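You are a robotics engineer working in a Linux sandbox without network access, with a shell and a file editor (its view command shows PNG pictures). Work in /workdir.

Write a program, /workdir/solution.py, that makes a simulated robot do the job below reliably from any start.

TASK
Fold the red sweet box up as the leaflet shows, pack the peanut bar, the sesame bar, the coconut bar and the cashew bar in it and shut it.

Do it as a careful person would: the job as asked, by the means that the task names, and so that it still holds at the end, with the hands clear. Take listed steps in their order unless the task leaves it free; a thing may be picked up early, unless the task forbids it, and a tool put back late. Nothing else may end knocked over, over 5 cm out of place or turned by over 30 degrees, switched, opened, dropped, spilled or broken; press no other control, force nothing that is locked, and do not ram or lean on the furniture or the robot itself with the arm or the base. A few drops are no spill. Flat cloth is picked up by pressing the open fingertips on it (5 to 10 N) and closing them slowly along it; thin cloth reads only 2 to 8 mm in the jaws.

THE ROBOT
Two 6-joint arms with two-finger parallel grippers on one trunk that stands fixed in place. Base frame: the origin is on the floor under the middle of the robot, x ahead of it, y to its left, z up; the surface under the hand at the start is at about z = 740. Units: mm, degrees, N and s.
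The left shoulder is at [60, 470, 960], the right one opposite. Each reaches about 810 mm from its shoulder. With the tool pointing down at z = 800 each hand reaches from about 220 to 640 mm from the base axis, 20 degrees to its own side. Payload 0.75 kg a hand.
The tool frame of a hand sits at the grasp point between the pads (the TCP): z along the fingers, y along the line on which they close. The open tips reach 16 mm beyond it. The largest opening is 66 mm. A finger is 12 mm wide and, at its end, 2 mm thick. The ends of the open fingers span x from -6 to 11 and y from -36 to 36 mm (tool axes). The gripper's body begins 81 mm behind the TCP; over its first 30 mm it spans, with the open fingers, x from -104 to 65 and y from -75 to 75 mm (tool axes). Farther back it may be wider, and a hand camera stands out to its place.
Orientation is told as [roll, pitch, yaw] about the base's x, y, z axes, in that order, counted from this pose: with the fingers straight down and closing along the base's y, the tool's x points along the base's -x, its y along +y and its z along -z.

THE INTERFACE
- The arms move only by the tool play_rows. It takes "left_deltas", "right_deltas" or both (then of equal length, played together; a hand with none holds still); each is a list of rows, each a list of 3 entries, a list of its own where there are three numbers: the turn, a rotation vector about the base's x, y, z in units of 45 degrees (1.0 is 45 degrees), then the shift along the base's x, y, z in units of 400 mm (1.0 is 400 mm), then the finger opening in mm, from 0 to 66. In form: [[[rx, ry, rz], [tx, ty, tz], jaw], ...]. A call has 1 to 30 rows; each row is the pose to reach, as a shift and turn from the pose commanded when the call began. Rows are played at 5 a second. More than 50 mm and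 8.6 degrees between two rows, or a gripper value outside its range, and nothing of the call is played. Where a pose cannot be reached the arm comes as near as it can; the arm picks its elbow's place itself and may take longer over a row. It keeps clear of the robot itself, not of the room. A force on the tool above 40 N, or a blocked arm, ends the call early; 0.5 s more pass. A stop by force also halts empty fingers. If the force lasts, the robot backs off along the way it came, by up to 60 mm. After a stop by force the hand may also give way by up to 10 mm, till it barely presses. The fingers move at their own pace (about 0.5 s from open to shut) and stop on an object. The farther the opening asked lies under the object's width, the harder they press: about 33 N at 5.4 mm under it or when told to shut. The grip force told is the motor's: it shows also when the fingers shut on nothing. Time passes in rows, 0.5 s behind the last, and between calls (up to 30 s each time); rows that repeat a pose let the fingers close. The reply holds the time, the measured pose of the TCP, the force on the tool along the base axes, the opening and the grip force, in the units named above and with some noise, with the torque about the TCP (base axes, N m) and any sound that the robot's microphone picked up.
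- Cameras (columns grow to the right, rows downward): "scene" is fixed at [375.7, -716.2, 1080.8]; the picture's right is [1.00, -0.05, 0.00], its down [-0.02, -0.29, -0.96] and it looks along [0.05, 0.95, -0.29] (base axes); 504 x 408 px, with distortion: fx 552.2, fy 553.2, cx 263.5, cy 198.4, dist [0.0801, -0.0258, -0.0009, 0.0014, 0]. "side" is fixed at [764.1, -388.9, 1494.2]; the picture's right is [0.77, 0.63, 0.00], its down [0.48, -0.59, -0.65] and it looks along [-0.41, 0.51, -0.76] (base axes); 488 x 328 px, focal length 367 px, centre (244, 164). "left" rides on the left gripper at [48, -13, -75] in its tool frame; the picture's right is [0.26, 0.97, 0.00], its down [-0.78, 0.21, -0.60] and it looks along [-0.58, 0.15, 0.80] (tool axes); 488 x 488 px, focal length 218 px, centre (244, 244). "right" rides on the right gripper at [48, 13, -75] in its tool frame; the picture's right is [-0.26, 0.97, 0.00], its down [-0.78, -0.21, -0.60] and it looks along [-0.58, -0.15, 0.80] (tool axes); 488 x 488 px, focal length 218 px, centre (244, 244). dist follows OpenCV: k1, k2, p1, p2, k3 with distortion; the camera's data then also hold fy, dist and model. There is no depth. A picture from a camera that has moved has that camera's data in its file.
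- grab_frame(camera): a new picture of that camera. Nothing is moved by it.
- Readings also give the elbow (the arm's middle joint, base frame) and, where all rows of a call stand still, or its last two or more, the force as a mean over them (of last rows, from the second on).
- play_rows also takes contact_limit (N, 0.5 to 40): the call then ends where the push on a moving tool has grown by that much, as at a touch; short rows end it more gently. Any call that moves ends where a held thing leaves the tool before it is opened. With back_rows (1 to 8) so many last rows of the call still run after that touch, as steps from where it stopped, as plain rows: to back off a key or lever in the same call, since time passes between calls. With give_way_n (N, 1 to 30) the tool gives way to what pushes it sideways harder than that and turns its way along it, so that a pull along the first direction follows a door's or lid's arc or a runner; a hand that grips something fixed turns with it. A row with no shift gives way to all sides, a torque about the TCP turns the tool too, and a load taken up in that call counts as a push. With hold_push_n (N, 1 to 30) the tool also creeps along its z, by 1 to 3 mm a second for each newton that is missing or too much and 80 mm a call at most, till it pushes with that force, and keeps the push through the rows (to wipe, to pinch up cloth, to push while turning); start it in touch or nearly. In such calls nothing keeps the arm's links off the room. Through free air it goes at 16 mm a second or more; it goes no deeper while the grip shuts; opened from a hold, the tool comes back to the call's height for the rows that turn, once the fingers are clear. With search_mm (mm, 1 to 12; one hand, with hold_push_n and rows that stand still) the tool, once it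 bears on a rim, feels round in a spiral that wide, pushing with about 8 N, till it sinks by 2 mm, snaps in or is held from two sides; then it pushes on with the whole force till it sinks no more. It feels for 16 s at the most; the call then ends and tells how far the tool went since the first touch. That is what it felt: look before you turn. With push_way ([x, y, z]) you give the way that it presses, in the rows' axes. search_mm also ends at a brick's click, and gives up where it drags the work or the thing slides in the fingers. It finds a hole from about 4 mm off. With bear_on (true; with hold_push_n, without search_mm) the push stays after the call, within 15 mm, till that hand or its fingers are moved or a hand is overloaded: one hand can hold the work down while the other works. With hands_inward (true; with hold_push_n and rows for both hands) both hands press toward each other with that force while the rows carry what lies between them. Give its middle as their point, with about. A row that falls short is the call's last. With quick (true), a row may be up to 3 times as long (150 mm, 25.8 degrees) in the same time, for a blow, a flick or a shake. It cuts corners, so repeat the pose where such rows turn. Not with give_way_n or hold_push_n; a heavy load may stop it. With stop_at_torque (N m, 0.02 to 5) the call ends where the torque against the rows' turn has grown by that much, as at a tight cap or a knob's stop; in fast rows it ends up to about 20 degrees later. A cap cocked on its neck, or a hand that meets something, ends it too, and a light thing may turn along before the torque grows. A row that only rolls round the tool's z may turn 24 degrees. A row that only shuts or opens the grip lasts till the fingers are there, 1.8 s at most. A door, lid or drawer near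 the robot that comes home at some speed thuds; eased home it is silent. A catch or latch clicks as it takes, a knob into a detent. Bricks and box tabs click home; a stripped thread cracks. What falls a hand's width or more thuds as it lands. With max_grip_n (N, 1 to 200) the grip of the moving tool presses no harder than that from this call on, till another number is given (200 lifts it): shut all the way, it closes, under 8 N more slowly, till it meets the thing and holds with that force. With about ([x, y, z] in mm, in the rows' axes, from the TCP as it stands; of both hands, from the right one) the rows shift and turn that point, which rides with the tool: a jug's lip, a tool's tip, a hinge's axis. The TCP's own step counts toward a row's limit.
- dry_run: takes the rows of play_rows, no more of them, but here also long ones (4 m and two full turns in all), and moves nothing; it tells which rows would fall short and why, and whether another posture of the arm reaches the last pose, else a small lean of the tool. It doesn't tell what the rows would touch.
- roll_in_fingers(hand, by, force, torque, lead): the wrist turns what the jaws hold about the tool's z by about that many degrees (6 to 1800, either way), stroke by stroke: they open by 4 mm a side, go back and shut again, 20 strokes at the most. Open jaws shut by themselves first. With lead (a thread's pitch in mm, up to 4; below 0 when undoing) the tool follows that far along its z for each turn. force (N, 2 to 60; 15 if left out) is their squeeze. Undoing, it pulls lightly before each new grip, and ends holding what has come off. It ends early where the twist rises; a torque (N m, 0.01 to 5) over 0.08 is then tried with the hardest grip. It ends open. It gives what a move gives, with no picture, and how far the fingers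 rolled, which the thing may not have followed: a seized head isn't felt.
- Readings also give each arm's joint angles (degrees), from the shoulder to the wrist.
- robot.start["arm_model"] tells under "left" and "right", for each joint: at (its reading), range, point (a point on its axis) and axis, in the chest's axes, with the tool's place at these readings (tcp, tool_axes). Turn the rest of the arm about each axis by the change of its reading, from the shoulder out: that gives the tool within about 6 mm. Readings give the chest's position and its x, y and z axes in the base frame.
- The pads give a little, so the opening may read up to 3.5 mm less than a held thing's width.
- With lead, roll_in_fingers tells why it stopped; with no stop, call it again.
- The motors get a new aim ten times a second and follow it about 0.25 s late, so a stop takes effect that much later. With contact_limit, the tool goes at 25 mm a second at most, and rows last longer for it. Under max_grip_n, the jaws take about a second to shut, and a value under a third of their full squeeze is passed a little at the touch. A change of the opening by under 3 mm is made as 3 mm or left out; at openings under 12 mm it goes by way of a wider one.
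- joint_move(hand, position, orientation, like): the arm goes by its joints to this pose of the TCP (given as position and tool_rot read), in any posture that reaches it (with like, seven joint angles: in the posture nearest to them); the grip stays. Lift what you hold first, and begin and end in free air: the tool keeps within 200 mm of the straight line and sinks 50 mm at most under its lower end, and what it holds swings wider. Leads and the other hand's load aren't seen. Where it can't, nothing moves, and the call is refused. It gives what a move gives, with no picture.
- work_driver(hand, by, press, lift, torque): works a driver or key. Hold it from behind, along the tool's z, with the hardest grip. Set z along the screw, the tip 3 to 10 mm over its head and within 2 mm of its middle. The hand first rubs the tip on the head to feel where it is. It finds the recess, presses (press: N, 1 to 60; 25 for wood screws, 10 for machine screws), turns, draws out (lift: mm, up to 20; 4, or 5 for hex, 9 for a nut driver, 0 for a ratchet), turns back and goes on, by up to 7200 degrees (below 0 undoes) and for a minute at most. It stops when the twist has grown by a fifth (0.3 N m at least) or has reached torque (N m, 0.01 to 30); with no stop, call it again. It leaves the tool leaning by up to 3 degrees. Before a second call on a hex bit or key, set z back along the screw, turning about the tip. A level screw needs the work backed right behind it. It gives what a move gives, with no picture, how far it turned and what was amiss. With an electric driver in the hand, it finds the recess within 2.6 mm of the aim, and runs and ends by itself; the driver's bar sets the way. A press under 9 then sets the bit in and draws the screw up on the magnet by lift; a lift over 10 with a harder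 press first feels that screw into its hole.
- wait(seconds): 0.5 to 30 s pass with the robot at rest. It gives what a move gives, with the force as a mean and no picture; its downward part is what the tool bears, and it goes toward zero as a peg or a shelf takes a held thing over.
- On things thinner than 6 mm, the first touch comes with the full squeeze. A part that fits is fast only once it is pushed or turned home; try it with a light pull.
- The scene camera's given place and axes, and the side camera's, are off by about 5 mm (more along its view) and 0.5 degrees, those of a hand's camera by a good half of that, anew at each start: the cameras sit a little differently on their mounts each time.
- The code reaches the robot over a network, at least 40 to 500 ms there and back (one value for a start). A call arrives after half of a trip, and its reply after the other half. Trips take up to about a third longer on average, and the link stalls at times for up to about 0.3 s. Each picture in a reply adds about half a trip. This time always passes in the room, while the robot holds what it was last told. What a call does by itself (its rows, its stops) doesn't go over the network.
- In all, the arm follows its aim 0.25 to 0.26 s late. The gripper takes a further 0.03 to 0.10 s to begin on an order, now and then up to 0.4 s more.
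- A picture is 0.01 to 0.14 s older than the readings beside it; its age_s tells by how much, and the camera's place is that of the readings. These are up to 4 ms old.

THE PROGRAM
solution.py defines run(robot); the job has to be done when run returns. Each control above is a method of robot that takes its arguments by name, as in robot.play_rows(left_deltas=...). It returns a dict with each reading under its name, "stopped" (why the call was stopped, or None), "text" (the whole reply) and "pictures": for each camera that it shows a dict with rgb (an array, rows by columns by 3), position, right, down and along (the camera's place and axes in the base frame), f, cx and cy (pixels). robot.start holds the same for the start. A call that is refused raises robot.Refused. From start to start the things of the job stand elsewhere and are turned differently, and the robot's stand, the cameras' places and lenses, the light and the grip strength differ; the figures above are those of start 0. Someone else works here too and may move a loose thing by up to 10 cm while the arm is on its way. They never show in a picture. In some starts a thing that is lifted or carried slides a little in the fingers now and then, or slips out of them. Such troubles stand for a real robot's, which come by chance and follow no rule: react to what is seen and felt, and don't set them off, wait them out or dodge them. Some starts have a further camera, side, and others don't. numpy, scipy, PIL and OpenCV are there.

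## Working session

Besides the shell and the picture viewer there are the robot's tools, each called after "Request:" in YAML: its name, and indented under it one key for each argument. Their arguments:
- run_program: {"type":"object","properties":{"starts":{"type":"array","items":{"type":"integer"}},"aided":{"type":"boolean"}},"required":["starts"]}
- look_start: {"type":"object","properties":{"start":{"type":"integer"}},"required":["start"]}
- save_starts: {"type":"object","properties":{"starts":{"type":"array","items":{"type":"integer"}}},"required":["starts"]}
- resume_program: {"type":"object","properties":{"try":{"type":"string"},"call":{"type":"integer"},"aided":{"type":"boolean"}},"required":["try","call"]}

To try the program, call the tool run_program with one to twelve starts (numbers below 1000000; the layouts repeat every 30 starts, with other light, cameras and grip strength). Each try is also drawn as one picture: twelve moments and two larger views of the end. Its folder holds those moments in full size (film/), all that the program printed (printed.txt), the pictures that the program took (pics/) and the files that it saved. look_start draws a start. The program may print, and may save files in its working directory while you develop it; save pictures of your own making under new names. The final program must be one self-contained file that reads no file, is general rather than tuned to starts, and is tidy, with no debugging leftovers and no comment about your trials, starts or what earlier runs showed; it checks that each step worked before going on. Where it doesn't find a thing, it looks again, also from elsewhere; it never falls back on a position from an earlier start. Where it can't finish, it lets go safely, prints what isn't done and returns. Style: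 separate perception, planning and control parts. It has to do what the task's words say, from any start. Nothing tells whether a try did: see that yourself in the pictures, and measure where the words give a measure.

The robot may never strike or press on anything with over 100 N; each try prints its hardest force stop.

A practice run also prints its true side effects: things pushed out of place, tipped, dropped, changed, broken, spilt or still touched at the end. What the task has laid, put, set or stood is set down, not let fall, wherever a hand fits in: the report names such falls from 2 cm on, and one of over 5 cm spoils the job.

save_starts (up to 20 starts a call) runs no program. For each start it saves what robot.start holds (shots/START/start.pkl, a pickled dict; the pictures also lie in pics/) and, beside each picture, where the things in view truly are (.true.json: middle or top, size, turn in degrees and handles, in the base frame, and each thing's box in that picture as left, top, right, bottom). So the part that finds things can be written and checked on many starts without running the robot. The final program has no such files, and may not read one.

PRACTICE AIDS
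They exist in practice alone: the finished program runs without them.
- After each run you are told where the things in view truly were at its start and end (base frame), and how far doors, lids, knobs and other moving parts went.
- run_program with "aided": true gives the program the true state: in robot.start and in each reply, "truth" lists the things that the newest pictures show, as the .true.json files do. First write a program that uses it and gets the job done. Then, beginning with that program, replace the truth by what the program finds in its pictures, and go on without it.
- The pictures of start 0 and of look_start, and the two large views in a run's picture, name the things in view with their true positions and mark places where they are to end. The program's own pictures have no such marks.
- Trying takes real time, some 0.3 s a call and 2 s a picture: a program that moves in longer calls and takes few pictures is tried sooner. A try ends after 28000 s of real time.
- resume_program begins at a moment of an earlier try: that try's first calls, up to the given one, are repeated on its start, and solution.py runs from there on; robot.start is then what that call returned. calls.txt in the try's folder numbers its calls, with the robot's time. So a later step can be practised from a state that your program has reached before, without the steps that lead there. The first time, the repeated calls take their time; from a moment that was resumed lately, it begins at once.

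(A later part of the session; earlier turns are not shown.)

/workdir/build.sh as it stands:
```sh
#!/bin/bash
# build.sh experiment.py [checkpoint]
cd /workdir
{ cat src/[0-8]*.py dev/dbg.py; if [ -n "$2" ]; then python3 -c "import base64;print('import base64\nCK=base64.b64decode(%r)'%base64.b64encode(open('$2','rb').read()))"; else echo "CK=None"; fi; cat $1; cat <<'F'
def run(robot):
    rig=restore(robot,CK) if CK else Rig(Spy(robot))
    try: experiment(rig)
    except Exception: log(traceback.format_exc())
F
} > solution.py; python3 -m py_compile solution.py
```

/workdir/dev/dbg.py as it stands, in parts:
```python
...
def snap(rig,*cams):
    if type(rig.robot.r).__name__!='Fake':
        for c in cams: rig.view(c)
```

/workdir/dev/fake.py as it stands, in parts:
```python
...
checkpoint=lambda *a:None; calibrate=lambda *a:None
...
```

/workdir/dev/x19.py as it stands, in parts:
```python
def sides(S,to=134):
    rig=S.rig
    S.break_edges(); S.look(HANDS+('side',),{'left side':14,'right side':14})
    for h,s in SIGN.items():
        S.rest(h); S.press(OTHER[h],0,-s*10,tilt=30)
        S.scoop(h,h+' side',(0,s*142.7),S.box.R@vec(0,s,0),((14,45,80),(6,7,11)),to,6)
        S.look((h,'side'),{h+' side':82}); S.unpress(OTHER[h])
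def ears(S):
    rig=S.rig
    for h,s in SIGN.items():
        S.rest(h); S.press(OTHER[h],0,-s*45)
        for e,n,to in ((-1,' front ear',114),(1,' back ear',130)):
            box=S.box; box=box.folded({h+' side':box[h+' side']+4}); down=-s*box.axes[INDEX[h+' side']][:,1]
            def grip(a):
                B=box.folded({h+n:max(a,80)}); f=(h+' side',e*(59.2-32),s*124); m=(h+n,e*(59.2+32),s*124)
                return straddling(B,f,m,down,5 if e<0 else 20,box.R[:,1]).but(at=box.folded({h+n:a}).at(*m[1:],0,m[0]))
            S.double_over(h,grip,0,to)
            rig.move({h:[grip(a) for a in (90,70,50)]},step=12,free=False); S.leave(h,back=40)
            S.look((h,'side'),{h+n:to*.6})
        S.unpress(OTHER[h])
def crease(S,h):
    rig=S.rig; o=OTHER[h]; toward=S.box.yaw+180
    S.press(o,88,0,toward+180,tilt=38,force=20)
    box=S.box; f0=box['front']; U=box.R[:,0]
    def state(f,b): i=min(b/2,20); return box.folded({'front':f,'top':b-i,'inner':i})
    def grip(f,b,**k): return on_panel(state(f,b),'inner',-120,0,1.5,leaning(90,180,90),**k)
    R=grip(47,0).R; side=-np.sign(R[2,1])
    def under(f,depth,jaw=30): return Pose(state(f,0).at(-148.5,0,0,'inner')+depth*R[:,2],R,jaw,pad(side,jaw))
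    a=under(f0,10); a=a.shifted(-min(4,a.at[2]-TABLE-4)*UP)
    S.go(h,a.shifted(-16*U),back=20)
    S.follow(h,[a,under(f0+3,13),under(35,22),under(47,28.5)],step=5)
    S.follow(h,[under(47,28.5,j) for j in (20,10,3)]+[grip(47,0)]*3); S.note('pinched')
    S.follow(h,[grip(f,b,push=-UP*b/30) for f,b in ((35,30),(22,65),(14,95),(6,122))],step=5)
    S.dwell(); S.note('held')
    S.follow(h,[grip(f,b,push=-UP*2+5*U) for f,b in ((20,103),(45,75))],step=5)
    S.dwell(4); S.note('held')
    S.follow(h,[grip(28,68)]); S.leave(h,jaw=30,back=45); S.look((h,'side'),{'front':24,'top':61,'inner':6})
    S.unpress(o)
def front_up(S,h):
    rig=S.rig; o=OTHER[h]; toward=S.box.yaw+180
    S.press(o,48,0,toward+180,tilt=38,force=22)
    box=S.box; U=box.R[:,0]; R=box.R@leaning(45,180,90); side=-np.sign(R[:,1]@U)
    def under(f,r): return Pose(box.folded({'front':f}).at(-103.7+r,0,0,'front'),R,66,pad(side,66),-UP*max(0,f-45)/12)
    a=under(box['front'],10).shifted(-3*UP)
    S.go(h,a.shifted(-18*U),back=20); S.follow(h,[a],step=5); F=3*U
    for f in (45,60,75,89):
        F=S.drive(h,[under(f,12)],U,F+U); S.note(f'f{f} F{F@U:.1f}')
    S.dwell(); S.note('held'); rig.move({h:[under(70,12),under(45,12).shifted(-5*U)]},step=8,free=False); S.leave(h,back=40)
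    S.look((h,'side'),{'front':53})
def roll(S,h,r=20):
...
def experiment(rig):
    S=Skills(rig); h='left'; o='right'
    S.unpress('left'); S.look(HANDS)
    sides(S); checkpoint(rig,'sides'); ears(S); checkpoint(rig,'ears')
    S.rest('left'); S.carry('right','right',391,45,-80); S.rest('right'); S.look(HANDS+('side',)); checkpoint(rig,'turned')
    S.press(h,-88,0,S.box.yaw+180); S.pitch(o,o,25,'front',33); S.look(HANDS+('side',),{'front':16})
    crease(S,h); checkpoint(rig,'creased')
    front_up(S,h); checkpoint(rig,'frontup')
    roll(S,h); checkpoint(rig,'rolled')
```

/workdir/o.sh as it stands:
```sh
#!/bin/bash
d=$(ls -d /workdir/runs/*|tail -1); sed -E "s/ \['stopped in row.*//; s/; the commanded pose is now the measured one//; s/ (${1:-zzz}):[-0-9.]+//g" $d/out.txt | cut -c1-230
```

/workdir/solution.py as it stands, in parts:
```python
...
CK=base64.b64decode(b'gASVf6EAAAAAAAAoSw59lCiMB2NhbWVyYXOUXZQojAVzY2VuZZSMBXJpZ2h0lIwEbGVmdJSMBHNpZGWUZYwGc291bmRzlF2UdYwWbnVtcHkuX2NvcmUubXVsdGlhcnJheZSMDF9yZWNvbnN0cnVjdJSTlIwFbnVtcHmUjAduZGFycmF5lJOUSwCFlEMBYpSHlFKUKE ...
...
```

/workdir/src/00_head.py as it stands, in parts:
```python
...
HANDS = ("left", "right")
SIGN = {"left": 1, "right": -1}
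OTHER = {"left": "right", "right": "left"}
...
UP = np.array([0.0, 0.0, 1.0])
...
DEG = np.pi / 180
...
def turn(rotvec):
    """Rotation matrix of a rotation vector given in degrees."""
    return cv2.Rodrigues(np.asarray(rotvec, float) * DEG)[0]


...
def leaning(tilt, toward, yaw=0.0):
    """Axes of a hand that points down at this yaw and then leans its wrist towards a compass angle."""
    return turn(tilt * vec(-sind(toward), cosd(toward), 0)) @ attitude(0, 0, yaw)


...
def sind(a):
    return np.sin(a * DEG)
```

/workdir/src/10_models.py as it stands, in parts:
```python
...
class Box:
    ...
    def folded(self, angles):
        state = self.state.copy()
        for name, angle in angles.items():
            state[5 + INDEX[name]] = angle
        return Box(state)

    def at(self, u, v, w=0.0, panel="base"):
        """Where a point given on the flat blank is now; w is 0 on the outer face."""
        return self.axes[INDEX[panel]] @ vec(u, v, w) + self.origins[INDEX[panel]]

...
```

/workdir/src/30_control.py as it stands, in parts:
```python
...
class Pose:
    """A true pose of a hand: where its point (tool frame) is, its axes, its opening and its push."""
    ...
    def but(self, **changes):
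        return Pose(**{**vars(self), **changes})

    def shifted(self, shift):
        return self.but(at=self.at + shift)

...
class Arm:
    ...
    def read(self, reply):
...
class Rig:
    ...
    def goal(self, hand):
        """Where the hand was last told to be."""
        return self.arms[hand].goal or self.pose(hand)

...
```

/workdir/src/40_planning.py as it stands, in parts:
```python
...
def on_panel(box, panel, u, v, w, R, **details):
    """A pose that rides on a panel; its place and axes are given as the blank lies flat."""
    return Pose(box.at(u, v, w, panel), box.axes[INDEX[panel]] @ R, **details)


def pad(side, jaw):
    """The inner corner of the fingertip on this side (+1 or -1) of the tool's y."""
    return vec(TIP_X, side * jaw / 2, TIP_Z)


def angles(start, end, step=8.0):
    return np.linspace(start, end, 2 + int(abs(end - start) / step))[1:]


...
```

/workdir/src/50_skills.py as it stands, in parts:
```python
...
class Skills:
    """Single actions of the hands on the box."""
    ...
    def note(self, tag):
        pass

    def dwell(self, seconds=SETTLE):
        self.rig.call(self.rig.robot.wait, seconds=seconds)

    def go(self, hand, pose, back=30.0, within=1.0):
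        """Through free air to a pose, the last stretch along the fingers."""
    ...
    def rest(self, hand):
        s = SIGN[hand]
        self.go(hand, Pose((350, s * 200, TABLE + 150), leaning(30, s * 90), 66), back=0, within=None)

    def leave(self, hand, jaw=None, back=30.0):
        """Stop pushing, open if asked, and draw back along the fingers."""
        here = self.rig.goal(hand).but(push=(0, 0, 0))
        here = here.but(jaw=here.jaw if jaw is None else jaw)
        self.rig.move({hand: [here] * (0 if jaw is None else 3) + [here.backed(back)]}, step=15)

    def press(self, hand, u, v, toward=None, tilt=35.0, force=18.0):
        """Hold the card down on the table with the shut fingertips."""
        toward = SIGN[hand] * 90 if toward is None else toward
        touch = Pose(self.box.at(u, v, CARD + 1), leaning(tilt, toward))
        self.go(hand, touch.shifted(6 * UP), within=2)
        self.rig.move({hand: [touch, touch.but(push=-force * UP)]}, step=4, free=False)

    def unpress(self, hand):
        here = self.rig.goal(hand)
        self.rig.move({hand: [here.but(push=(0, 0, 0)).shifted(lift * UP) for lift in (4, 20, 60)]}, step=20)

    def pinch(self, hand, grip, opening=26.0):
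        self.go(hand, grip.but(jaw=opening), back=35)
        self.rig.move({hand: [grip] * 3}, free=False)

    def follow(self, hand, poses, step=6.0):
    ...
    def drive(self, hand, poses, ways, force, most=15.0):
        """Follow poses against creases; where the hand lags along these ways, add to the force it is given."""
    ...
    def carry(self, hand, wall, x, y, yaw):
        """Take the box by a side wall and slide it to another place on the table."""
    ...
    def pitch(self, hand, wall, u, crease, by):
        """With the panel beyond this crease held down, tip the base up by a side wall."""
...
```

```bash
cd /workdir && ./o.sh 'lbe|rbe'
```

```text
17 look ('left', 'right') 246 [377.8 -24.7  -1.4]  box[381 -24 742] y-1
27 look ('left', 'right') 223 [378.8 -24.5  -1.3]  box[381 -24 742] y-1
32 squeezed  l[ -0.8 141.9   4. ] e[-0.8 -0.6  3.2] f[-9 24  5] g66 r[  -0.6 -142.     4.1] e[-0.6  0.5  3.3] f[-10 -24   6] g66 ls:3.2 rs:4.0 box[382 -24 741] y-1
   ? call 33  left {'hand': -2} right {'hand': -2}
33 lifted  l[ -3.7 139.5  16.9] e[-3.7  0.9 -1.2] f[-8 24  4] g66 r[  -3.5 -139.2   17.5] e[-3.5 -0.5 -0.6] f[ -8 -21   2] g66 ls:21.9 rs:20.5 box[378 -23 742] y-1
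34 held  l[ -3.6 139.2  17.1] e[-3.6  0.5 -1. ] f[-5 20  3] g66 r[  -3.4 -138.6   17.4] e[-3.4  0.1 -0.8] f[ -6 -19   4] g66 ls:21.9 rs:23.3 box[379 -23 741] y-1
38 look ('left', 'right', 'side') 465 [377.5 -25.   -1.2] ls:8.7 rs:9.3 box[380 -24 742] y-1
46 top  l[-2.  84.9 20. ] e[-2.   3.3 -4.2] f[-10  14  10] g66 ls:137.2 lfe:-4.1 rs:9.3 box[380 -24 741] y-1
47 held  l[-1.7 83.9 19.2] e[-1.7  2.3 -5. ] f[-6 11  8] g66 ls:139.8 lfe:-11.5 rs:9.3 box[381 -24 741] y-1
51 look ('left', 'side') 418 [376.8 -25.2  -1.2] ls:82.4 rs:9.3 box[381 -24 741] y-1
62 top  r[  0.4 -82.4  22.4] e[ 0.4 -0.8 -1.9] f[ -9 -12  13] g66 ls:82.4 rs:138.3 rfe:-5.6 box[380 -27 741] y-1
63 held  r[  0.5 -81.7  21.7] e[ 0.5 -0.1 -2.6] f[-3 -7  8] g66 ls:82.4 rs:140.7 rfe:-13.4 box[380 -26 741] y-1
67 look ('right', 'side') 400 [376.6 -26.8  -1.2] ls:82.4 rs:82.9 rfe:-0.7 box[380 -26 741] y-1
CHECKPOINT sides 68
77 at 30  l[-88.9  95.5  20.7] e[-1.2  7.2 -4.2] f[-8 15  6] g51 ls:97.9 lfe:18.1 rs:81.3 rfe:-0.7 box[378 -23 742] y-1
78 at 60  l[-86.   89.4  19.5] e[-9.5 13.4 -6.1] f[-15  24  12] g51 front:-5.4 top:2.5 inner:1.6 back:1.4 ls:109.3 lfe:18.6 rs:80.5 rfe:-0.7 box[379 -23 743] y-1 TILT1
  !call 79 stopped stopped in row 4 (left hand): the force on the tool passed its limit at 40 N (the readings are from after the stop)
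Traceback (most recent call last):
  File "solution.py", line 1203, in run
    try: experiment(rig)
         ~~~~~~~~~~^^^^^
  File "solution.py", line 1195, in experiment
    sides(S); checkpoint(rig,'sides'); ears(S); checkpoint(rig,'ears')
                                       ~~~~^^^
  File "solution.py", line 1141, in ears
    S.double_over(h,grip,0,to)
    ~~~~~~~~~~~~~^^^^^^^^^^^^^
  File "solution.py", line 996, in double_over
    self.follow(hand, [grip(b) for b in angles(a, min(to, a + 30))])
    ~~~~~~~~~~~^^^^^^^^^^^^^^^^^^^^^^^^^^^^^^^^^^^^^^^^^^^^^^^^^^^^^
  File "solution.py", line 936, in follow
    raise Trouble(f"the {hand} hand was stopped: {self.rig.stop}")
<run_path>.Trouble: the left hand was stopped: stopped in row 4 (left hand): the force on the tool passed its limit at 40 N (the readings are from after the stop)
```

```bash
cd /workdir && python3 - <<'E'
s=open('dev/x19.py').read()
a=s.index('def ears(S):'); b=s.index('def crease(')
s=s[:a]+'''def ears(S):
    rig=S.rig
    for h,s in SIGN.items():
        S.rest(h); S.press(OTHER[h],0,-s*60,tilt=40)
        for e,n,to in ((-1,' front ear',116),(1,' back ear',128)):
            box=S.box; R=leaning(90,s*90)@turn((0,0,180*(e<0)))
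            def grip(a): return on_panel(box.folded({h+n:a}),h+n,e*(59.2+31),s*121,1.5,R)
            S.pinch(h,grip(0)); S.note('pinched')
            S.follow(h,[grip(a) for a in angles(0,to)]); S.dwell(); S.note('held')
            S.follow(h,[grip(a) for a in angles(to,to*.6)]); S.leave(h,jaw=24,back=40)
            S.look((h,'side'),{h+n:to*.6})
        S.unpress(OTHER[h])
'''+s[b:]
s=s.replace("""    S.unpress('left'); S.look(HANDS)
    sides(S); checkpoint(rig,'sides'); ears(S)""","""    if CK is None: S.look((),{'left side':82,'right side':82})
    ears(S)""")
open('dev/x19.py','w').write(s)
E
python3 dev/fake.py dev/x19.py 378 -21 -1 2>&1 | cut -c1-150 | head -30;  python3 dev/fake.py dev/x19.py 345 0 0 2>&1 | cut -c1-150 | grep -v "^  - " | tail -28
```

```text
  - pinched l[  57   31  102    6   38 -128] r[ 38  39 106  77  31 -29]
  - held l[ 54  38  88   6  47 -14] r[ 38  39 106  77  31 -29]
  - pinched l[40 52 61  7 60 36] r[ 38  39 106  77  31 -29]
  - held l[ 46  47  70   6  56 -85] r[ 38  39 106  77  31 -29]
   ? call 20  left {'left side': 0}
  - pinched l[ 42  42  98  72  29 -20] r[  54   27  111    7   34 -130]
  - held l[ 42  42  98  72  29 -20] r[ 51  33  97   7  42 -16]
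  - pinched l[ 42  42  98  72  29 -20] r[37 45 74  7 54 34]
  - held l[ 42  42  98  72  29 -20] r[ 43  41  82   7  50 -87]
  - tipped l[ 36  33 115  80  23 -38] r[ 71  57  43 -14  89 151]
  - pinched l[ 31  27 122  92  30 -42] r[38 47 86 55 40 -3]
  - held l[ 53  63  48 -16 102  64] r[38 47 86 55 40 -3]
  - held l[ 52  55  56 -13  95  64] r[38 47 86 55 40 -3]
  - f45 F4.0 l[ 35  30 116  94  29 -40] r[42 50 80 53 40  3]
  - f60 F5.0 l[ 36  30 115  93  29 -37] r[42 50 80 53 40  3]
  - f75 F6.0 l[ 37  30 114  91  28 -35] r[42 50 80 53 40  3]
  - f89 F7.0 l[ 37  30 113  90  28 -33] r[42 50 80 53 40  3]
  - held l[ 37  30 113  90  28 -33] r[42 50 80 53 40  3]
  - 62,78 F[ 0.8  0.  -0.9] l[ 36  27 115  68  25 -13] r[42 50 80 53 40  3]
  - 70,90 F[ 1.2 -0.  -2. ] l[ 37  28 113  67  24 -12] r[42 50 80 53 40  3]
  - 76,102 F[ 1.2  0.  -3.2] l[ 38  30 112  68  24 -12] r[42 50 80 53 40  3]
  - 80,115 F[ 0.9  0.  -4.4] l[ 39  31 111  69  23 -12] r[42 50 80 53 40  3]
  - 82,118 F1.9 l[ 40  31 108  55  24   1] r[42 50 80 53 40  3]
  - 86,130 F2.9 l[ 43  33 101  26  30  31] r[42 50 80 53 40  3]
  - 89,145 F3.9 l[46 36 93  9 41 49] r[42 50 80 53 40  3]
  - 90,160 F4.9 l[47 39 87  3 50 55] r[42 50 80 53 40  3]
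  - 90,170 F5.9 l[48 40 84  0 53 57] r[42 50 80 53 40  3]
  - 90,179.5 F6.9 l[48 40 83  0 55 58] r[42 50 80 53 40  3]
  - shut l[48 40 83  0 55 58] r[42 50 80 53 40  3]
  - held l[48 40 83  0 55 58] r[42 50 80 53 40  3]
   ? call 89  left {'front': 0}
calls 90 rows 867 cpu 3
```

```bash
cd /workdir && ./build.sh dev/x19.py runs/029_start2/sides.ck
```

```text
(no output)
```

Request:
resume_program:
  try: "029_start2"
  call: 68
  aided: true

```text
start 2: the program ran to its end; ended at 257 s after 38 calls; force stops 0; side effects: sweet box is still touched; sweet box right front ear is still touched; sweet box left side is still touched; picture: runs/030_start2/film.png
truly, at the start (base frame, mm): red sweet box middle [380.0, -21.0, 741.0], turned -91.0 degrees; peanut bar middle [338.0, 253.0, 748.0], turned -105.0 degrees; red sweet box inside top [381.0, -21.0, 743.0], turned -91.0 degrees; sesame bar middle [489.0, 209.0, 748.0], turned 85.0 degrees; coconut bar middle [281.0, -263.0, 748.0], turned 62.0 degrees; cashew bar middle [376.0, -287.0, 748.0], turned 52.0 degrees; red sweet box right side middle [377.0, -144.0, 741.0], turned to 0.0 degrees (shut 90.0, open 0.0); red sweet box right back ear middle [459.0, -145.0, 741.0], turned to 0.0 degrees (shut 90.0, open 0.0); red sweet box right front ear middle [292.0, -141.0, 741.0], turned to -0.0 degrees (shut 90.0, open 0.0); red sweet box back wall middle [463.0, -24.0, 741.0], turned to -0.0 degrees (shut 90.0, open 0.0); red sweet box right lid wing middle [541.0, -138.0, 741.0], turned to 0.0 degrees (shut 90.0, open 0.0); red sweet box front wall middle [296.0, -19.0, 741.0], turned to -0.0 degrees (shut 90.0, open 0.0); red sweet box wall top middle [273.0, -19.0, 741.0], turned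 to -0.0 degrees (shut 90.0, open 0.0); red sweet box inner wall middle [249.0, -18.0, 741.0], turned to 0.0 degrees (shut 90.0, open 0.0); red sweet box lid middle [541.0, -26.0, 741.0], turned to -0.0 degrees (shut 90.0, open 0.0); red sweet box left front ear middle [298.0, 103.0, 741.0], turned to -0.0 degrees (shut 90.0, open 0.0)
truly, at the end (base frame, mm): red sweet box middle [376.0, -28.0, 741.0], turned -91.0 degrees; peanut bar middle [338.0, 253.0, 748.0], turned -105.0 degrees; red sweet box inside top [377.0, -28.0, 743.0], turned -91.0 degrees; sesame bar middle [489.0, 209.0, 748.0], turned 85.0 degrees; coconut bar middle [281.0, -263.0, 748.0], turned 62.0 degrees; cashew bar middle [376.0, -287.0, 748.0], turned 52.0 degrees; red sweet box right front ear middle [289.0, -138.0, 759.0], turned to 1.9 degrees (shut 90.0, open 0.0); red sweet box left side middle [378.0, 85.0, 759.0], turned to 57.6 degrees (shut 90.0, open 0.0); red sweet box left back ear middle [443.0, 64.0, 771.0], turned to 74.6 degrees (shut 90.0, open 0.0); red sweet box left front ear middle [308.0, 66.0, 771.0], turned to 67.7 degrees (shut 90.0, open 0.0); red sweet box right side middle [373.0, -140.0, 759.0], turned to 58.0 degrees (shut 90.0, open 0.0); red sweet box back wall middle [459.0, -29.0, 741.0], turned to 0.0 degrees (shut 90.0, open 0.0); red sweet box front wall middle [292.0, -26.0, 742.0], turned to 0.0 degrees (shut 90.0, open 0.0); red sweet box wall top middle [268.0, -26.0, 742.0], turned to -0.0 degrees (shut 90.0, open 0.0); red sweet box inner wall middle [245.0, -25.0, 742.0], turned to -0.0 degrees (shut 90.0, open 0.0); red sweet box left lid wing middle [541.0, 81.0, 742.0], turned to 0.1 degrees (shut 90.0, open 0.0)
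truly, parts that move: red sweet box right side turns from 90 (shut) to 0 (open) degrees: 0 at the start, 0 to 140.7 on the way, 58 at the end; red sweet box right back ear turns from 90 (shut) to 0 (open) degrees: 0 at the start, -13.4 to 0 on the way, -0.7 at the end; red sweet box right front ear turns from 90 (shut) to 0 (open) degrees: -0 at the start, -13.4 to 1.9 on the way, 1.9 at the end; red sweet box back wall turns from 90 (shut) to 0 (open) degrees: -0 at the start, -0 to -0 on the way, 0 at the end; red sweet box right lid wing turns from 90 (shut) to 0 (open) degrees: 0 at the start, 0 to 0 on the way, 0 at the end; red sweet box front wall turns from 90 (shut) to 0 (open) degrees: -0 at the start, -0 to -0 on the way, 0 at the end; red sweet box wall top turns from 90 (shut) to 0 (open) degrees: -0 at the start, -0 to -0 on the way, -0 at the end; red sweet box inner wall turns from 90 (shut) to 0 (open) degrees: 0 at the start, 0 to 0 on the way, -0 at the end
```

```bash
cd /workdir && ./o.sh
```

```text
   ? call 70  right {'right side': 0}
78 pinched  l[-90.3 105.   20.8] e[-0.1  0.9 -0.1] f[ 4 -5  0] g2 ls:83.3 lfe:1.0 rs:56.3 rfe:-0.7 rbe:-0.7 box[378 -24 741] y-1
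80 held  l[-49.   77.2  20.3] e[-3.4  0.7 -4.2] f[-8  8  6] g3 ls:89.6 lfe:116.1 lbe:-0.6 rs:56.2 rfe:-0.7 rbe:-0.7 box[378 -24 741] y-1
84 look ('left', 'side') 335 [373.9 -27.   -1.4] ls:82.6 lfe:67.8 rs:56.2 rfe:-0.7 rbe:-0.7 box[378 -24 741] y-1
89 pinched  l[ 90.2 105.4  19.6] e[ 0.   1.4 -1.2] f[-11   9   4] g2 ls:83.4 lbe:1.0 rs:56.2 rfe:-0.7 rbe:-0.7 box[378 -24 741] y-1
92 held  l[42.3 82.2 22.9] e[ 2.2  2.4 -1.1] f[ 6 -5 -6] g2 ls:83.0 lfe:67.8 lbe:127.2 rs:56.3 rfe:-0.7 rbe:-0.7 box[379 -24 742] y-2
96 look ('left', 'side') 362 [375.2 -26.2  -1.2] ls:82.7 lbe:74.7 rs:56.3 rfe:-0.7 rbe:-0.7 box[379 -24 741] y-1
   ? call 99  left {'left side': 0}
   ? call 102  right {'stand': -5}
   ? call 104  right {'stand': -5}
   ? call 105  right {'stand': -5}
   ? call 106  right {'stand': -5}
106 pinched  r[ -89.7 -113.6   17.4] e[ 0.5 -1.2 -0.3] f[ 0 -4  8] g2 ls:57.6 lfe:67.7 lbe:74.6 rs:58.0 rfe:1.9 box[376 -28 741] y-1
   ? call 107  right {'limit': -3}
Traceback (most recent call last):
  File "solution.py", line 1202, in run
    try: experiment(rig)
         ~~~~~~~~~~^^^^^
  File "solution.py", line 1194, in experiment
    ears(S); checkpoint(rig,'ears')
    ~~~~^^^
  File "solution.py", line 1140, in ears
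    S.follow(h,[grip(a) for a in angles(0,to)]); S.dwell(); S.note('held')
    ~~~~~~~~^^^^^^^^^^^^^^^^^^^^^^^^^^^^^^^^^^^
  File "solution.py", line 931, in follow
    if self.rig.move({hand: poses}, step=step, swing=5, free=False):
       ~~~~~~~~~~~~~^^^^^^^^^^^^^^^^^^^^^^^^^^^^^^^^^^^^^^^^^^^^^^^
  File "solution.py", line 679, in move
    done = self._play(self._interpolate(paths, step, swing), free, options)
  File "solution.py", line 1106, in _checked_play
    return _play(rig,rows,free,options)
  File "solution.py", line 737, in _play
    commands[hand], wanted[hand] = self._commands(hand, poses, free)
                                   ~~~~~~~~~~~~~~^^^^^^^^^^^^^^^^^^^
  File "solution.py", line 711, in _commands
    raise Trouble(f"the {hand} hand cannot reach {np.round(pose.at)}")
<run_path>.Trouble: the right hand cannot reach [ 287. -123.  767.]
```

```bash
cd /workdir && sed -i "s/S.press(OTHER\[h\],0,-s\*60,tilt=40)/S.press(OTHER[h],0,-s*32,tilt=33)/" dev/x19.py && python3 dev/fake.py dev/x19.py 345 0 0 2>&1 | cut -c1-150 | grep -v "^  - " | tail; ./build.sh dev/x19.py runs/029_start2/sides.ck
```

```text
   ? call 7  left {'hand': -4}
   ? call 9  left {'hand': -4}
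   ? call 13  left {'hand': -7}
   ? call 16  left {'hand': -7}
   ? call 25  right {'hand': -4}
   ? call 27  right {'hand': -4}
   ? call 31  right {'hand': -7}
   ? call 34  right {'hand': -7}
   ? call 89  left {'front': 0}
calls 90 rows 870 cpu 4
```

Request:
resume_program:
  try: "029_start2"
  call: 68
  aided: true

```text
start 2: the program ran to its end; ended at 509 s after 149 calls; force stops 1, the hardest at 40 N; side effects: sweet box is still touched; sweet box front is still touched; sweet box inner is still touched; picture: runs/031_start2/film.png
truly, at the start (base frame, mm): red sweet box middle [380.0, -21.0, 741.0], turned -91.0 degrees; peanut bar middle [338.0, 253.0, 748.0], turned -105.0 degrees; red sweet box inside top [381.0, -21.0, 743.0], turned -91.0 degrees; sesame bar middle [489.0, 209.0, 748.0], turned 85.0 degrees; coconut bar middle [281.0, -263.0, 748.0], turned 62.0 degrees; cashew bar middle [376.0, -287.0, 748.0], turned 52.0 degrees; red sweet box right side middle [377.0, -144.0, 741.0], turned to 0.0 degrees (shut 90.0, open 0.0); red sweet box right back ear middle [459.0, -145.0, 741.0], turned to 0.0 degrees (shut 90.0, open 0.0); red sweet box right front ear middle [292.0, -141.0, 741.0], turned to -0.0 degrees (shut 90.0, open 0.0); red sweet box back wall middle [463.0, -24.0, 741.0], turned to -0.0 degrees (shut 90.0, open 0.0); red sweet box right lid wing middle [541.0, -138.0, 741.0], turned to 0.0 degrees (shut 90.0, open 0.0); red sweet box front wall middle [296.0, -19.0, 741.0], turned to -0.0 degrees (shut 90.0, open 0.0); red sweet box wall top middle [273.0, -19.0, 741.0], turned to -0.0 degrees (shut 90.0, open 0.0); red sweet box inner wall middle [249.0, -18.0, 741.0], turned to 0.0 degrees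 (shut 90.0, open 0.0); red sweet box lid middle [541.0, -26.0, 741.0], turned to -0.0 degrees (shut 90.0, open 0.0); red sweet box left front ear middle [298.0, 103.0, 741.0], turned to -0.0 degrees (shut 90.0, open 0.0)
truly, at the end (base frame, mm): red sweet box middle [396.0, 49.0, 741.0], turned -171.0 degrees; peanut bar middle [338.0, 253.0, 748.0], turned -105.0 degrees; red sweet box inside top [396.0, 48.0, 743.0], turned -171.0 degrees; sesame bar middle [492.0, 214.0, 748.0], turned 86.0 degrees; coconut bar middle [281.0, -263.0, 748.0], turned 62.0 degrees; cashew bar middle [376.0, -287.0, 748.0], turned 52.0 degrees; red sweet box wall top middle [386.0, 112.0, 782.0], turned to 96.1 degrees (shut 90.0, open 0.0); red sweet box inner wall middle [390.0, 89.0, 779.0], turned to 8.1 degrees (shut 90.0, open 0.0); red sweet box back wall middle [409.0, -33.0, 741.0], turned to 0.0 degrees (shut 90.0, open 0.0); red sweet box front wall middle [386.0, 113.0, 762.0], turned to 84.2 degrees (shut 90.0, open 0.0); red sweet box left back ear middle [484.0, -3.0, 761.0], turned to 74.8 degrees (shut 90.0, open 0.0); red sweet box left front ear middle [462.0, 120.0, 762.0], turned to 89.3 degrees (shut 90.0, open 0.0); red sweet box right back ear middle [328.0, -27.0, 762.0], turned to 74.6 degrees (shut 90.0, open 0.0); red sweet box lid middle [421.0, -110.0, 742.0], turned to 0.1 degrees (shut 90.0, open 0.0); red sweet box left side middle [496.0, 65.0, 762.0], turned to 90.9 degrees (shut 90.0, open 0.0); red sweet box right side middle [296.0, 34.0, 762.0], turned to 90.2 degrees (shut 90.0, open 0.0)
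truly, parts that move: red sweet box right side turns from 90 (shut) to 0 (open) degrees: 0 at the start, 0 to 90.2 on the way, 90.2 at the end; red sweet box right back ear turns from 90 (shut) to 0 (open) degrees: 0 at the start, -1.6 to 127.4 on the way, 74.6 at the end; red sweet box right front ear turns from 90 (shut) to 0 (open) degrees: -0 at the start, -0.7 to 118 on the way, 89.1 at the end; red sweet box back wall turns from 90 (shut) to 0 (open) degrees: -0 at the start, -0.5 to 9.9 on the way, 0 at the end; red sweet box right lid wing turns from 90 (shut) to 0 (open) degrees: 0 at the start, 0 to 0 on the way, 0 at the end; red sweet box front wall turns from 90 (shut) to 0 (open) degrees: -0 at the start, -0 to 89.3 on the way, 84.2 at the end; red sweet box wall top turns from 90 (shut) to 0 (open) degrees: -0 at the start, -0 to 110.9 on the way, 96.1 at the end; red sweet box inner wall turns from 90 (shut) to 0 (open) degrees: 0 at the start, -0.6 to 8.2 on the way, 8.1 at the end
```

```bash
cd /workdir && ./o.sh 'lbe|rbe' | grep -v "'hand': -[0-9]}"
```

```text
78 pinched  l[-89.8 105.6  20.6] e[ 0.4  1.6 -0.2] f[ 4 -4  0] g2 ls:83.6 lfe:1.5 rs:82.9 rfe:-0.7 box[378 -23 741] y-1
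80 held  l[-48.3  78.2  20.5] e[-2.7  1.7 -4. ] f[-7 10  6] g3 ls:89.5 lfe:116.5 rs:82.9 rfe:-0.7 box[379 -23 741] y-1
84 look ('left', 'side') 328 [374.1 -26.   -1.3] ls:82.6 lfe:68.1 rs:82.9 rfe:-0.7 box[379 -23 741] y-1
89 pinched  l[ 90.3 105.9  19.2] e[ 0.1  1.9 -1.7] f[-6  7  0] g2 ls:83.2 rs:82.9 rfe:-0.7 box[379 -23 741] y-1
92 held  l[41.7 82.9 22.4] e[ 1.5  3.1 -1.5] f[ 7 -5 -9] g2 ls:82.5 lfe:68.1 rs:82.9 rfe:-0.7 box[379 -23 742] y-1
96 look ('left', 'side') 357 [375.2 -24.9  -0.9] ls:82.7 rs:82.9 rfe:-0.7 box[379 -23 741] y-1
107 pinched  r[ -90.1 -106.4   21.1] e[ 0.1 -2.5  0.2] f[3 4 0] g2 ls:82.7 lfe:68.0 rs:84.0 rfe:1.6 box[377 -27 741] y-1
109 held  r[-46.2 -78.7  22.6] e[-0.6 -2.4 -1.7] f[-4 -6  7] g2 ls:82.7 lfe:68.0 rs:86.3 rfe:116.3 box[378 -27 741] y-1
113 look ('right', 'side') 303 [374.9 -28.4  -1.4] ls:82.7 lfe:68.0 rs:83.1 rfe:68.0 box[378 -27 741] y-1
118 pinched  r[  89.9 -103.1   21.2] e[-0.3  0.7  0.3] f[-5 -2  2] g2 ls:82.7 lfe:68.0 rs:82.3 box[378 -27 741] y-1
121 held  r[ 40.9 -79.3  24.4] e[0.8 0.3 0.7] f[ 6  5 -5] g2 ls:82.7 lfe:68.0 rs:82.9 rfe:68.0 box[378 -28 741] y-1
125 look ('right', 'side') 352 [375.3 -27.4  -1. ] ls:82.7 lfe:68.0 rs:83.2 box[378 -28 741] y-1
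CHECKPOINT ears 126
138 look ('left', 'right', 'side') 623 [391.4  46.4 -80. ] front:1.2 lfe:68.0 rs:82.8 rfe:67.9 box[395  47 742] y-80
CHECKPOINT turned 138
148 tipped  r[   3.2 -105.2   63.7] e[ 3.4 -1.2 -2.6] f[ 22 -12   3] g2 front:30.0 ls:80.3 lfe:68.6 rs:81.2 rfe:70.0 box[393  55 773] y-80 TILT30
155 look ('left', 'right', 'side') 355 [393.4  50.9 -81.7] front:14.6 top:1.4 back:0.9 ls:80.2 lfe:67.7 rs:83.2 rfe:67.8 box[395  50 743] y-81 TILT1
166 pinched  l[-101.4   -1.4   44.9] e[ 0.4 -1.4  1.5] f[3 0 1] g2 front:20.3 top:8.1 inner:8.2 back:9.0 lfe:67.7 rfe:67.8 box[396  50 751] y-81 TILT9
168 held  l[-98.8   0.3  16.3] e[-3.3  0.3 -3.4] f[-18 -12   8] g2 front:12.4 top:110.9 inner:5.3 lfe:69.9 rfe:69.5 box[396  51 741] y-81
170 held  l[-87.4   0.6  42.7] e[-1.7  0.6 -2.8] f[-1  0  0] g2 front:43.3 top:75.0 back:2.5 lfe:71.8 rfe:72.0 box[396  51 744] y-81 TILT2
174 look ('left', 'side') 309 [391.9  48.5 -80.8] front:21.4 top:64.7 inner:-0.6 lfe:68.0 rfe:68.0 box[396  51 741] y-81
CHECKPOINT creased 175
184 f45 F4.2  l[-84.6   2.7  17.2] e[-0.3  2.7 -3.8] f[-3  0 -9] g66 front:40.3 top:64.7 inner:-0.6 ls:74.3 lfe:68.7 rfe:68.7 box[395  50 741] y-81
186 f60 F8.5  l[-80.    2.9  22.5] e[-1.6  2.9 -3.5] f[ -4   5 -11] g66 front:51.3 top:64.7 inner:-0.6 ls:71.9 lfe:73.3 rfe:73.4 box[395  50 742] y-81
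187 f75 F10.0  l[-72.4   3.   26.3] e[-0.8  3.  -2.9] f[-6  0 -9] g66 front:71.4 top:64.4 inner:-0.6 ls:71.6 lfe:82.6 rfe:82.5 box[395  50 742] y-81
188 f89 F11.6  l[-65.7   2.7  27.4] e[-1.   2.7 -3.2] f[-15  -4   4] g66 front:86.4 top:56.1 inner:-0.6 ls:72.2 lfe:100.3 rfe:100.2 box[395  50 741] y-81
189 held  l[-64.1   2.7  27.4] e[ 0.5  2.7 -3.2] f[-11  -2   2] g66 front:89.3 top:55.5 inner:-0.6 ls:73.0 lfe:104.4 rfe:104.2 box[395  49 741] y-81
193 look ('left', 'side') 367 [391.8  48.  -80.7] front:49.9 top:55.5 inner:-0.6 ls:73.0 lfe:73.3 rfe:73.5 box[395  50 741] y-81
CHECKPOINT frontup 193
199 62,78 F[ 1.4  0.  -0.4]  l[-64.3   2.3  55.5] e[-1.3  2.3 -1.2] f[-7 -4  4] g44 front:62.2 top:77.6 inner:1.5 ls:72.3 lfe:80.4 rfe:80.2 box[395  50 741] y-81
202 70,90 F[-0.5 -0.  -3.2]  l[-51.2   2.5  52.3] e[1.4 2.5 0.6] f[-4 -3  6] g42 front:75.8 top:80.3 inner:2.4 ls:75.4 lfe:102.2 rfe:101.9 box[396  50 741] y-81
206 76,102 F[-5.6 -0.  -6.3]  l[-43.9   2.4  46.6] e[2.2 2.4 1.2] f[-1 -6 11] g40 front:84.3 top:86.8 inner:3.0 ls:83.9 lfe:118.5 rfe:117.9 box[396  50 741] y-81
210 80,115 F[  0.  -0. -15.]  l[-43.8   2.8  41.3] e[-0.4  2.8  2. ] f[-9 -4 26] g36 front:83.0 top:96.1 inner:6.9 ls:92.2 lfe:112.0 rfe:89.1 box[396  50 741] y-81
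214 82,118 F1.2  l[-42.6   2.8  41.6] e[-0.2  2.8  4.1] f[-11  -4  17] g30 front:83.9 top:95.7 inner:6.4 ls:92.1 rs:89.8 box[396  50 741] y-81
215 86,130 F2.8  l[-42.8   3.3  41.3] e[-1.1  3.3  9.2] f[-22 -13  26] g28 front:84.6 top:95.2 inner:6.6 ls:92.0 rs:89.7 box[396  49 741] y-81
  !call 216 stopped stopped in row 3 (left hand): the force on the tool passed its limit at 40 N (the readings are from after the stop)
Traceback (most recent call last):
  File "solution.py", line 1202, in run
    try: experiment(rig)
         ~~~~~~~~~~^^^^^
  File "solution.py", line 1199, in experiment
    roll(S,h); checkpoint(rig,'rolled')
    ~~~~^^^^^
  File "solution.py", line 1187, in roll
    F=S.drive(h,[grip(f,b).but(push=-5*UP)]*2,U,F+U,12); S.note(f'{f},{b} F{F@U:.1f}')
  File "solution.py", line 942, in drive
    self.follow(hand, [p.but(push=p.push + force) for p in poses], step=4)
    ~~~~~~~~~~~^^^^^^^^^^^^^^^^^^^^^^^^^^^^^^^^^^^^^^^^^^^^^^^^^^^^^^^^^^^
  File "solution.py", line 936, in follow
    raise Trouble(f"the {hand} hand was stopped: {self.rig.stop}")
<run_path>.Trouble: the left hand was stopped: stopped in row 3 (left hand): the force on the tool passed its limit at 40 N (the readings are from after the stop)
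```

```bash
cd /workdir && python3 - <<'E'
s=open('dev/x19.py').read()
a=s.index('def front_up(S,h):')
s=s[:a]+'''def roll(S,h,r=21):
    rig=S.rig; o=OTHER[h]; toward=S.box.yaw+180
    S.press(o,48,0,toward+180,tilt=38,force=22)
    box=S.box; f0=box['front']; b0=box['top']+box['inner']; U=box.R[:,0]
    def state(f,b):
        top=np.interp(b,(b0,105,150,180),(box['top'],92,96,90)); return box.folded({'front':f,'top':top,'inner':b-top})
    def hand(at,tilt,jaw,push=(0,0,0)):
        R=box.R@leaning(tilt,180,90); return Pose(at,R,jaw,pad(-np.sign(R[:,1]@U),jaw),push)
    def under(f,r,tilt): return hand(state(f,b0).at(-103.7+r,0,0,'front'),tilt,66,-UP*max(0,f-45)/12)
    def grip(b,more=0,f=89):
        B=state(f,b); N=B.at(-103.7+r,0,0,'front'); d=(B.at(-110.4-r,0,0,'inner')-N)@box.R
        return hand(N,np.arctan2(d[2],d[0])/DEG+more,np.linalg.norm(d),-4*UP)
    a=under(f0,10,45).shifted(-3*UP)
    S.go(h,a.shifted(-18*U),back=20); S.follow(h,[a],step=5); F=3*U
    for f,rr,t in ((42,r,45),(60,r,47),(75,r,54),(87,r,60)):
        F=S.drive(h,[under(f,rr,t)],U,F+1.5*U*(f<80)); S.note(f'f{f} F{F@U:.1f}')
    S.follow(h,[grip(b0,8).but(push=F-4*UP)]*3); S.note('gap')
    for b in (b0,80,92,104,116,130,145,160,170,179.5):
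        F=S.drive(h,[grip(b)]*2,[U,UP] if 70<b<125 else U,F-U*(70<b<100)*2); S.note(f'{b:.0f} F{F@box.R}')
        if b in (104,145): snap(rig,'side','scene',h)
    g=rig.goal(h); S.follow(h,[g.but(jaw=0)]*4); S.note('shut'); S.dwell(3); S.note('held')
    S.leave(h,jaw=40,back=50); S.look((h,'side','scene')); S.unpress(OTHER[h])
def experiment(rig):
    S=Skills(rig); h='left'; o='right'
    S.unpress('left'); S.look(HANDS)
    sides(S,142); checkpoint(rig,'sides'); ears(S); checkpoint(rig,'ears')
    S.rest('left'); S.carry('right','right',391,45,-80); S.rest('right'); S.look(HANDS+('side',)); checkpoint(rig,'turned')
    S.press(h,-88,0,S.box.yaw+180); S.pitch(o,o,25,'front',33); S.look(HANDS+('side',),{'front':16})
    crease(S,h); checkpoint(rig,'creased')
    roll(S,h); checkpoint(rig,'rolled')
'''
s=s.replace("(-1,' front ear',116),(1,' back ear',128)","(-1,' front ear',136),(1,' back ear',136)").replace("e*(59.2+31),s*121,1.5,R)","e*(59.2+32),s*123,1.5,R,push=UP*1.5*sind(a))").replace("to,6)","to,7.5)")
s=s.replace("; S.note('pinched')","").replace("S.look((h,'side'),{h+n:to*.6})","S.look((h,),{h+n:to*.6})")
open('dev/x20.py','w').write(s)
E
python3 dev/fake.py dev/x20.py 378 -21 0 2>&1 | cut -c1-150 | grep -v "^  - " | grep -v "'hand': -[0-9]}"| tail; ./build.sh dev/x20.py runs/007_start2/held.ck
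```

```text
   ? call 100  left {'table': -3}
calls 114 rows 1166 cpu 4
```

Request:
resume_program:
  try: "007_start2"
  call: 14
  aided: true

```text
start 2: the program ran to its end; ended at 510 s after 208 calls; force stops 0; side effects: sweet box inner is still touched; picture: runs/032_start2/film.png
truly, at the start (base frame, mm): red sweet box middle [380.0, -21.0, 741.0], turned -91.0 degrees; peanut bar middle [338.0, 253.0, 748.0], turned -105.0 degrees; red sweet box inside top [381.0, -21.0, 743.0], turned -91.0 degrees; sesame bar middle [489.0, 209.0, 748.0], turned 85.0 degrees; coconut bar middle [281.0, -263.0, 748.0], turned 62.0 degrees; cashew bar middle [376.0, -287.0, 748.0], turned 52.0 degrees; red sweet box right side middle [377.0, -144.0, 741.0], turned to 0.0 degrees (shut 90.0, open 0.0); red sweet box right back ear middle [459.0, -145.0, 741.0], turned to 0.0 degrees (shut 90.0, open 0.0); red sweet box right front ear middle [292.0, -141.0, 741.0], turned to -0.0 degrees (shut 90.0, open 0.0); red sweet box back wall middle [463.0, -24.0, 741.0], turned to -0.0 degrees (shut 90.0, open 0.0); red sweet box right lid wing middle [541.0, -138.0, 741.0], turned to 0.0 degrees (shut 90.0, open 0.0); red sweet box front wall middle [296.0, -19.0, 741.0], turned to -0.0 degrees (shut 90.0, open 0.0); red sweet box wall top middle [273.0, -19.0, 741.0], turned to -0.0 degrees (shut 90.0, open 0.0); red sweet box inner wall middle [249.0, -18.0, 741.0], turned to 0.0 degrees (shut 90.0, open 0.0); red sweet box lid middle [541.0, -26.0, 741.0], turned to -0.0 degrees (shut 90.0, open 0.0); red sweet box left front ear middle [298.0, 103.0, 741.0], turned to -0.0 degrees (shut 90.0, open 0.0)
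truly, at the end (base frame, mm): red sweet box middle [396.0, 33.0, 742.0], turned -170.0 degrees; peanut bar middle [338.0, 253.0, 748.0], turned -105.0 degrees; red sweet box inside top [396.0, 31.0, 743.0], turned -170.0 degrees; sesame bar middle [490.0, 213.0, 748.0], turned 84.0 degrees; coconut bar middle [281.0, -263.0, 748.0], turned 62.0 degrees; cashew bar middle [376.0, -287.0, 748.0], turned 52.0 degrees; red sweet box inner wall middle [380.0, 123.0, 797.0], turned to -0.7 degrees (shut 90.0, open 0.0); red sweet box wall top middle [380.0, 123.0, 774.0], turned to 46.9 degrees (shut 90.0, open 0.0); red sweet box front wall middle [383.0, 109.0, 756.0], turned to 44.0 degrees (shut 90.0, open 0.0); red sweet box back wall middle [410.0, -49.0, 741.0], turned to 0.1 degrees (shut 90.0, open 0.0); red sweet box left back ear middle [487.0, -16.0, 765.0], turned to 78.9 degrees (shut 90.0, open 0.0); red sweet box left front ear middle [464.0, 109.0, 766.0], turned to 79.7 degrees (shut 90.0, open 0.0); red sweet box right front ear middle [306.0, 82.0, 766.0], turned to 79.5 degrees (shut 90.0, open 0.0); red sweet box right back ear middle [325.0, -44.0, 766.0], turned to 79.6 degrees (shut 90.0, open 0.0); red sweet box left side middle [499.0, 50.0, 762.0], turned to 81.2 degrees (shut 90.0, open 0.0); red sweet box lid middle [423.0, -126.0, 742.0], turned to 0.3 degrees (shut 90.0, open 0.0)
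truly, parts that move: red sweet box right side turns from 90 (shut) to 0 (open) degrees: 0 at the start, 0 to 146.3 on the way, 86.5 at the end; red sweet box right back ear turns from 90 (shut) to 0 (open) degrees: 0 at the start, -27.9 to 135.8 on the way, 79.6 at the end; red sweet box right front ear turns from 90 (shut) to 0 (open) degrees: -0 at the start, -27.9 to 135.2 on the way, 79.5 at the end; red sweet box back wall turns from 90 (shut) to 0 (open) degrees: -0 at the start, -0.5 to 9.2 on the way, 0.1 at the end; red sweet box right lid wing turns from 90 (shut) to 0 (open) degrees: 0 at the start, 0 to 0 on the way, 0 at the end; red sweet box front wall turns from 90 (shut) to 0 (open) degrees: -0 at the start, -0 to 77.5 on the way, 44 at the end; red sweet box wall top turns from 90 (shut) to 0 (open) degrees: -0 at the start, -0 to 110.4 on the way, 46.9 at the end; red sweet box inner wall turns from 90 (shut) to 0 (open) degrees: 0 at the start, -5.5 to 8.6 on the way, -0.7 at the end
```

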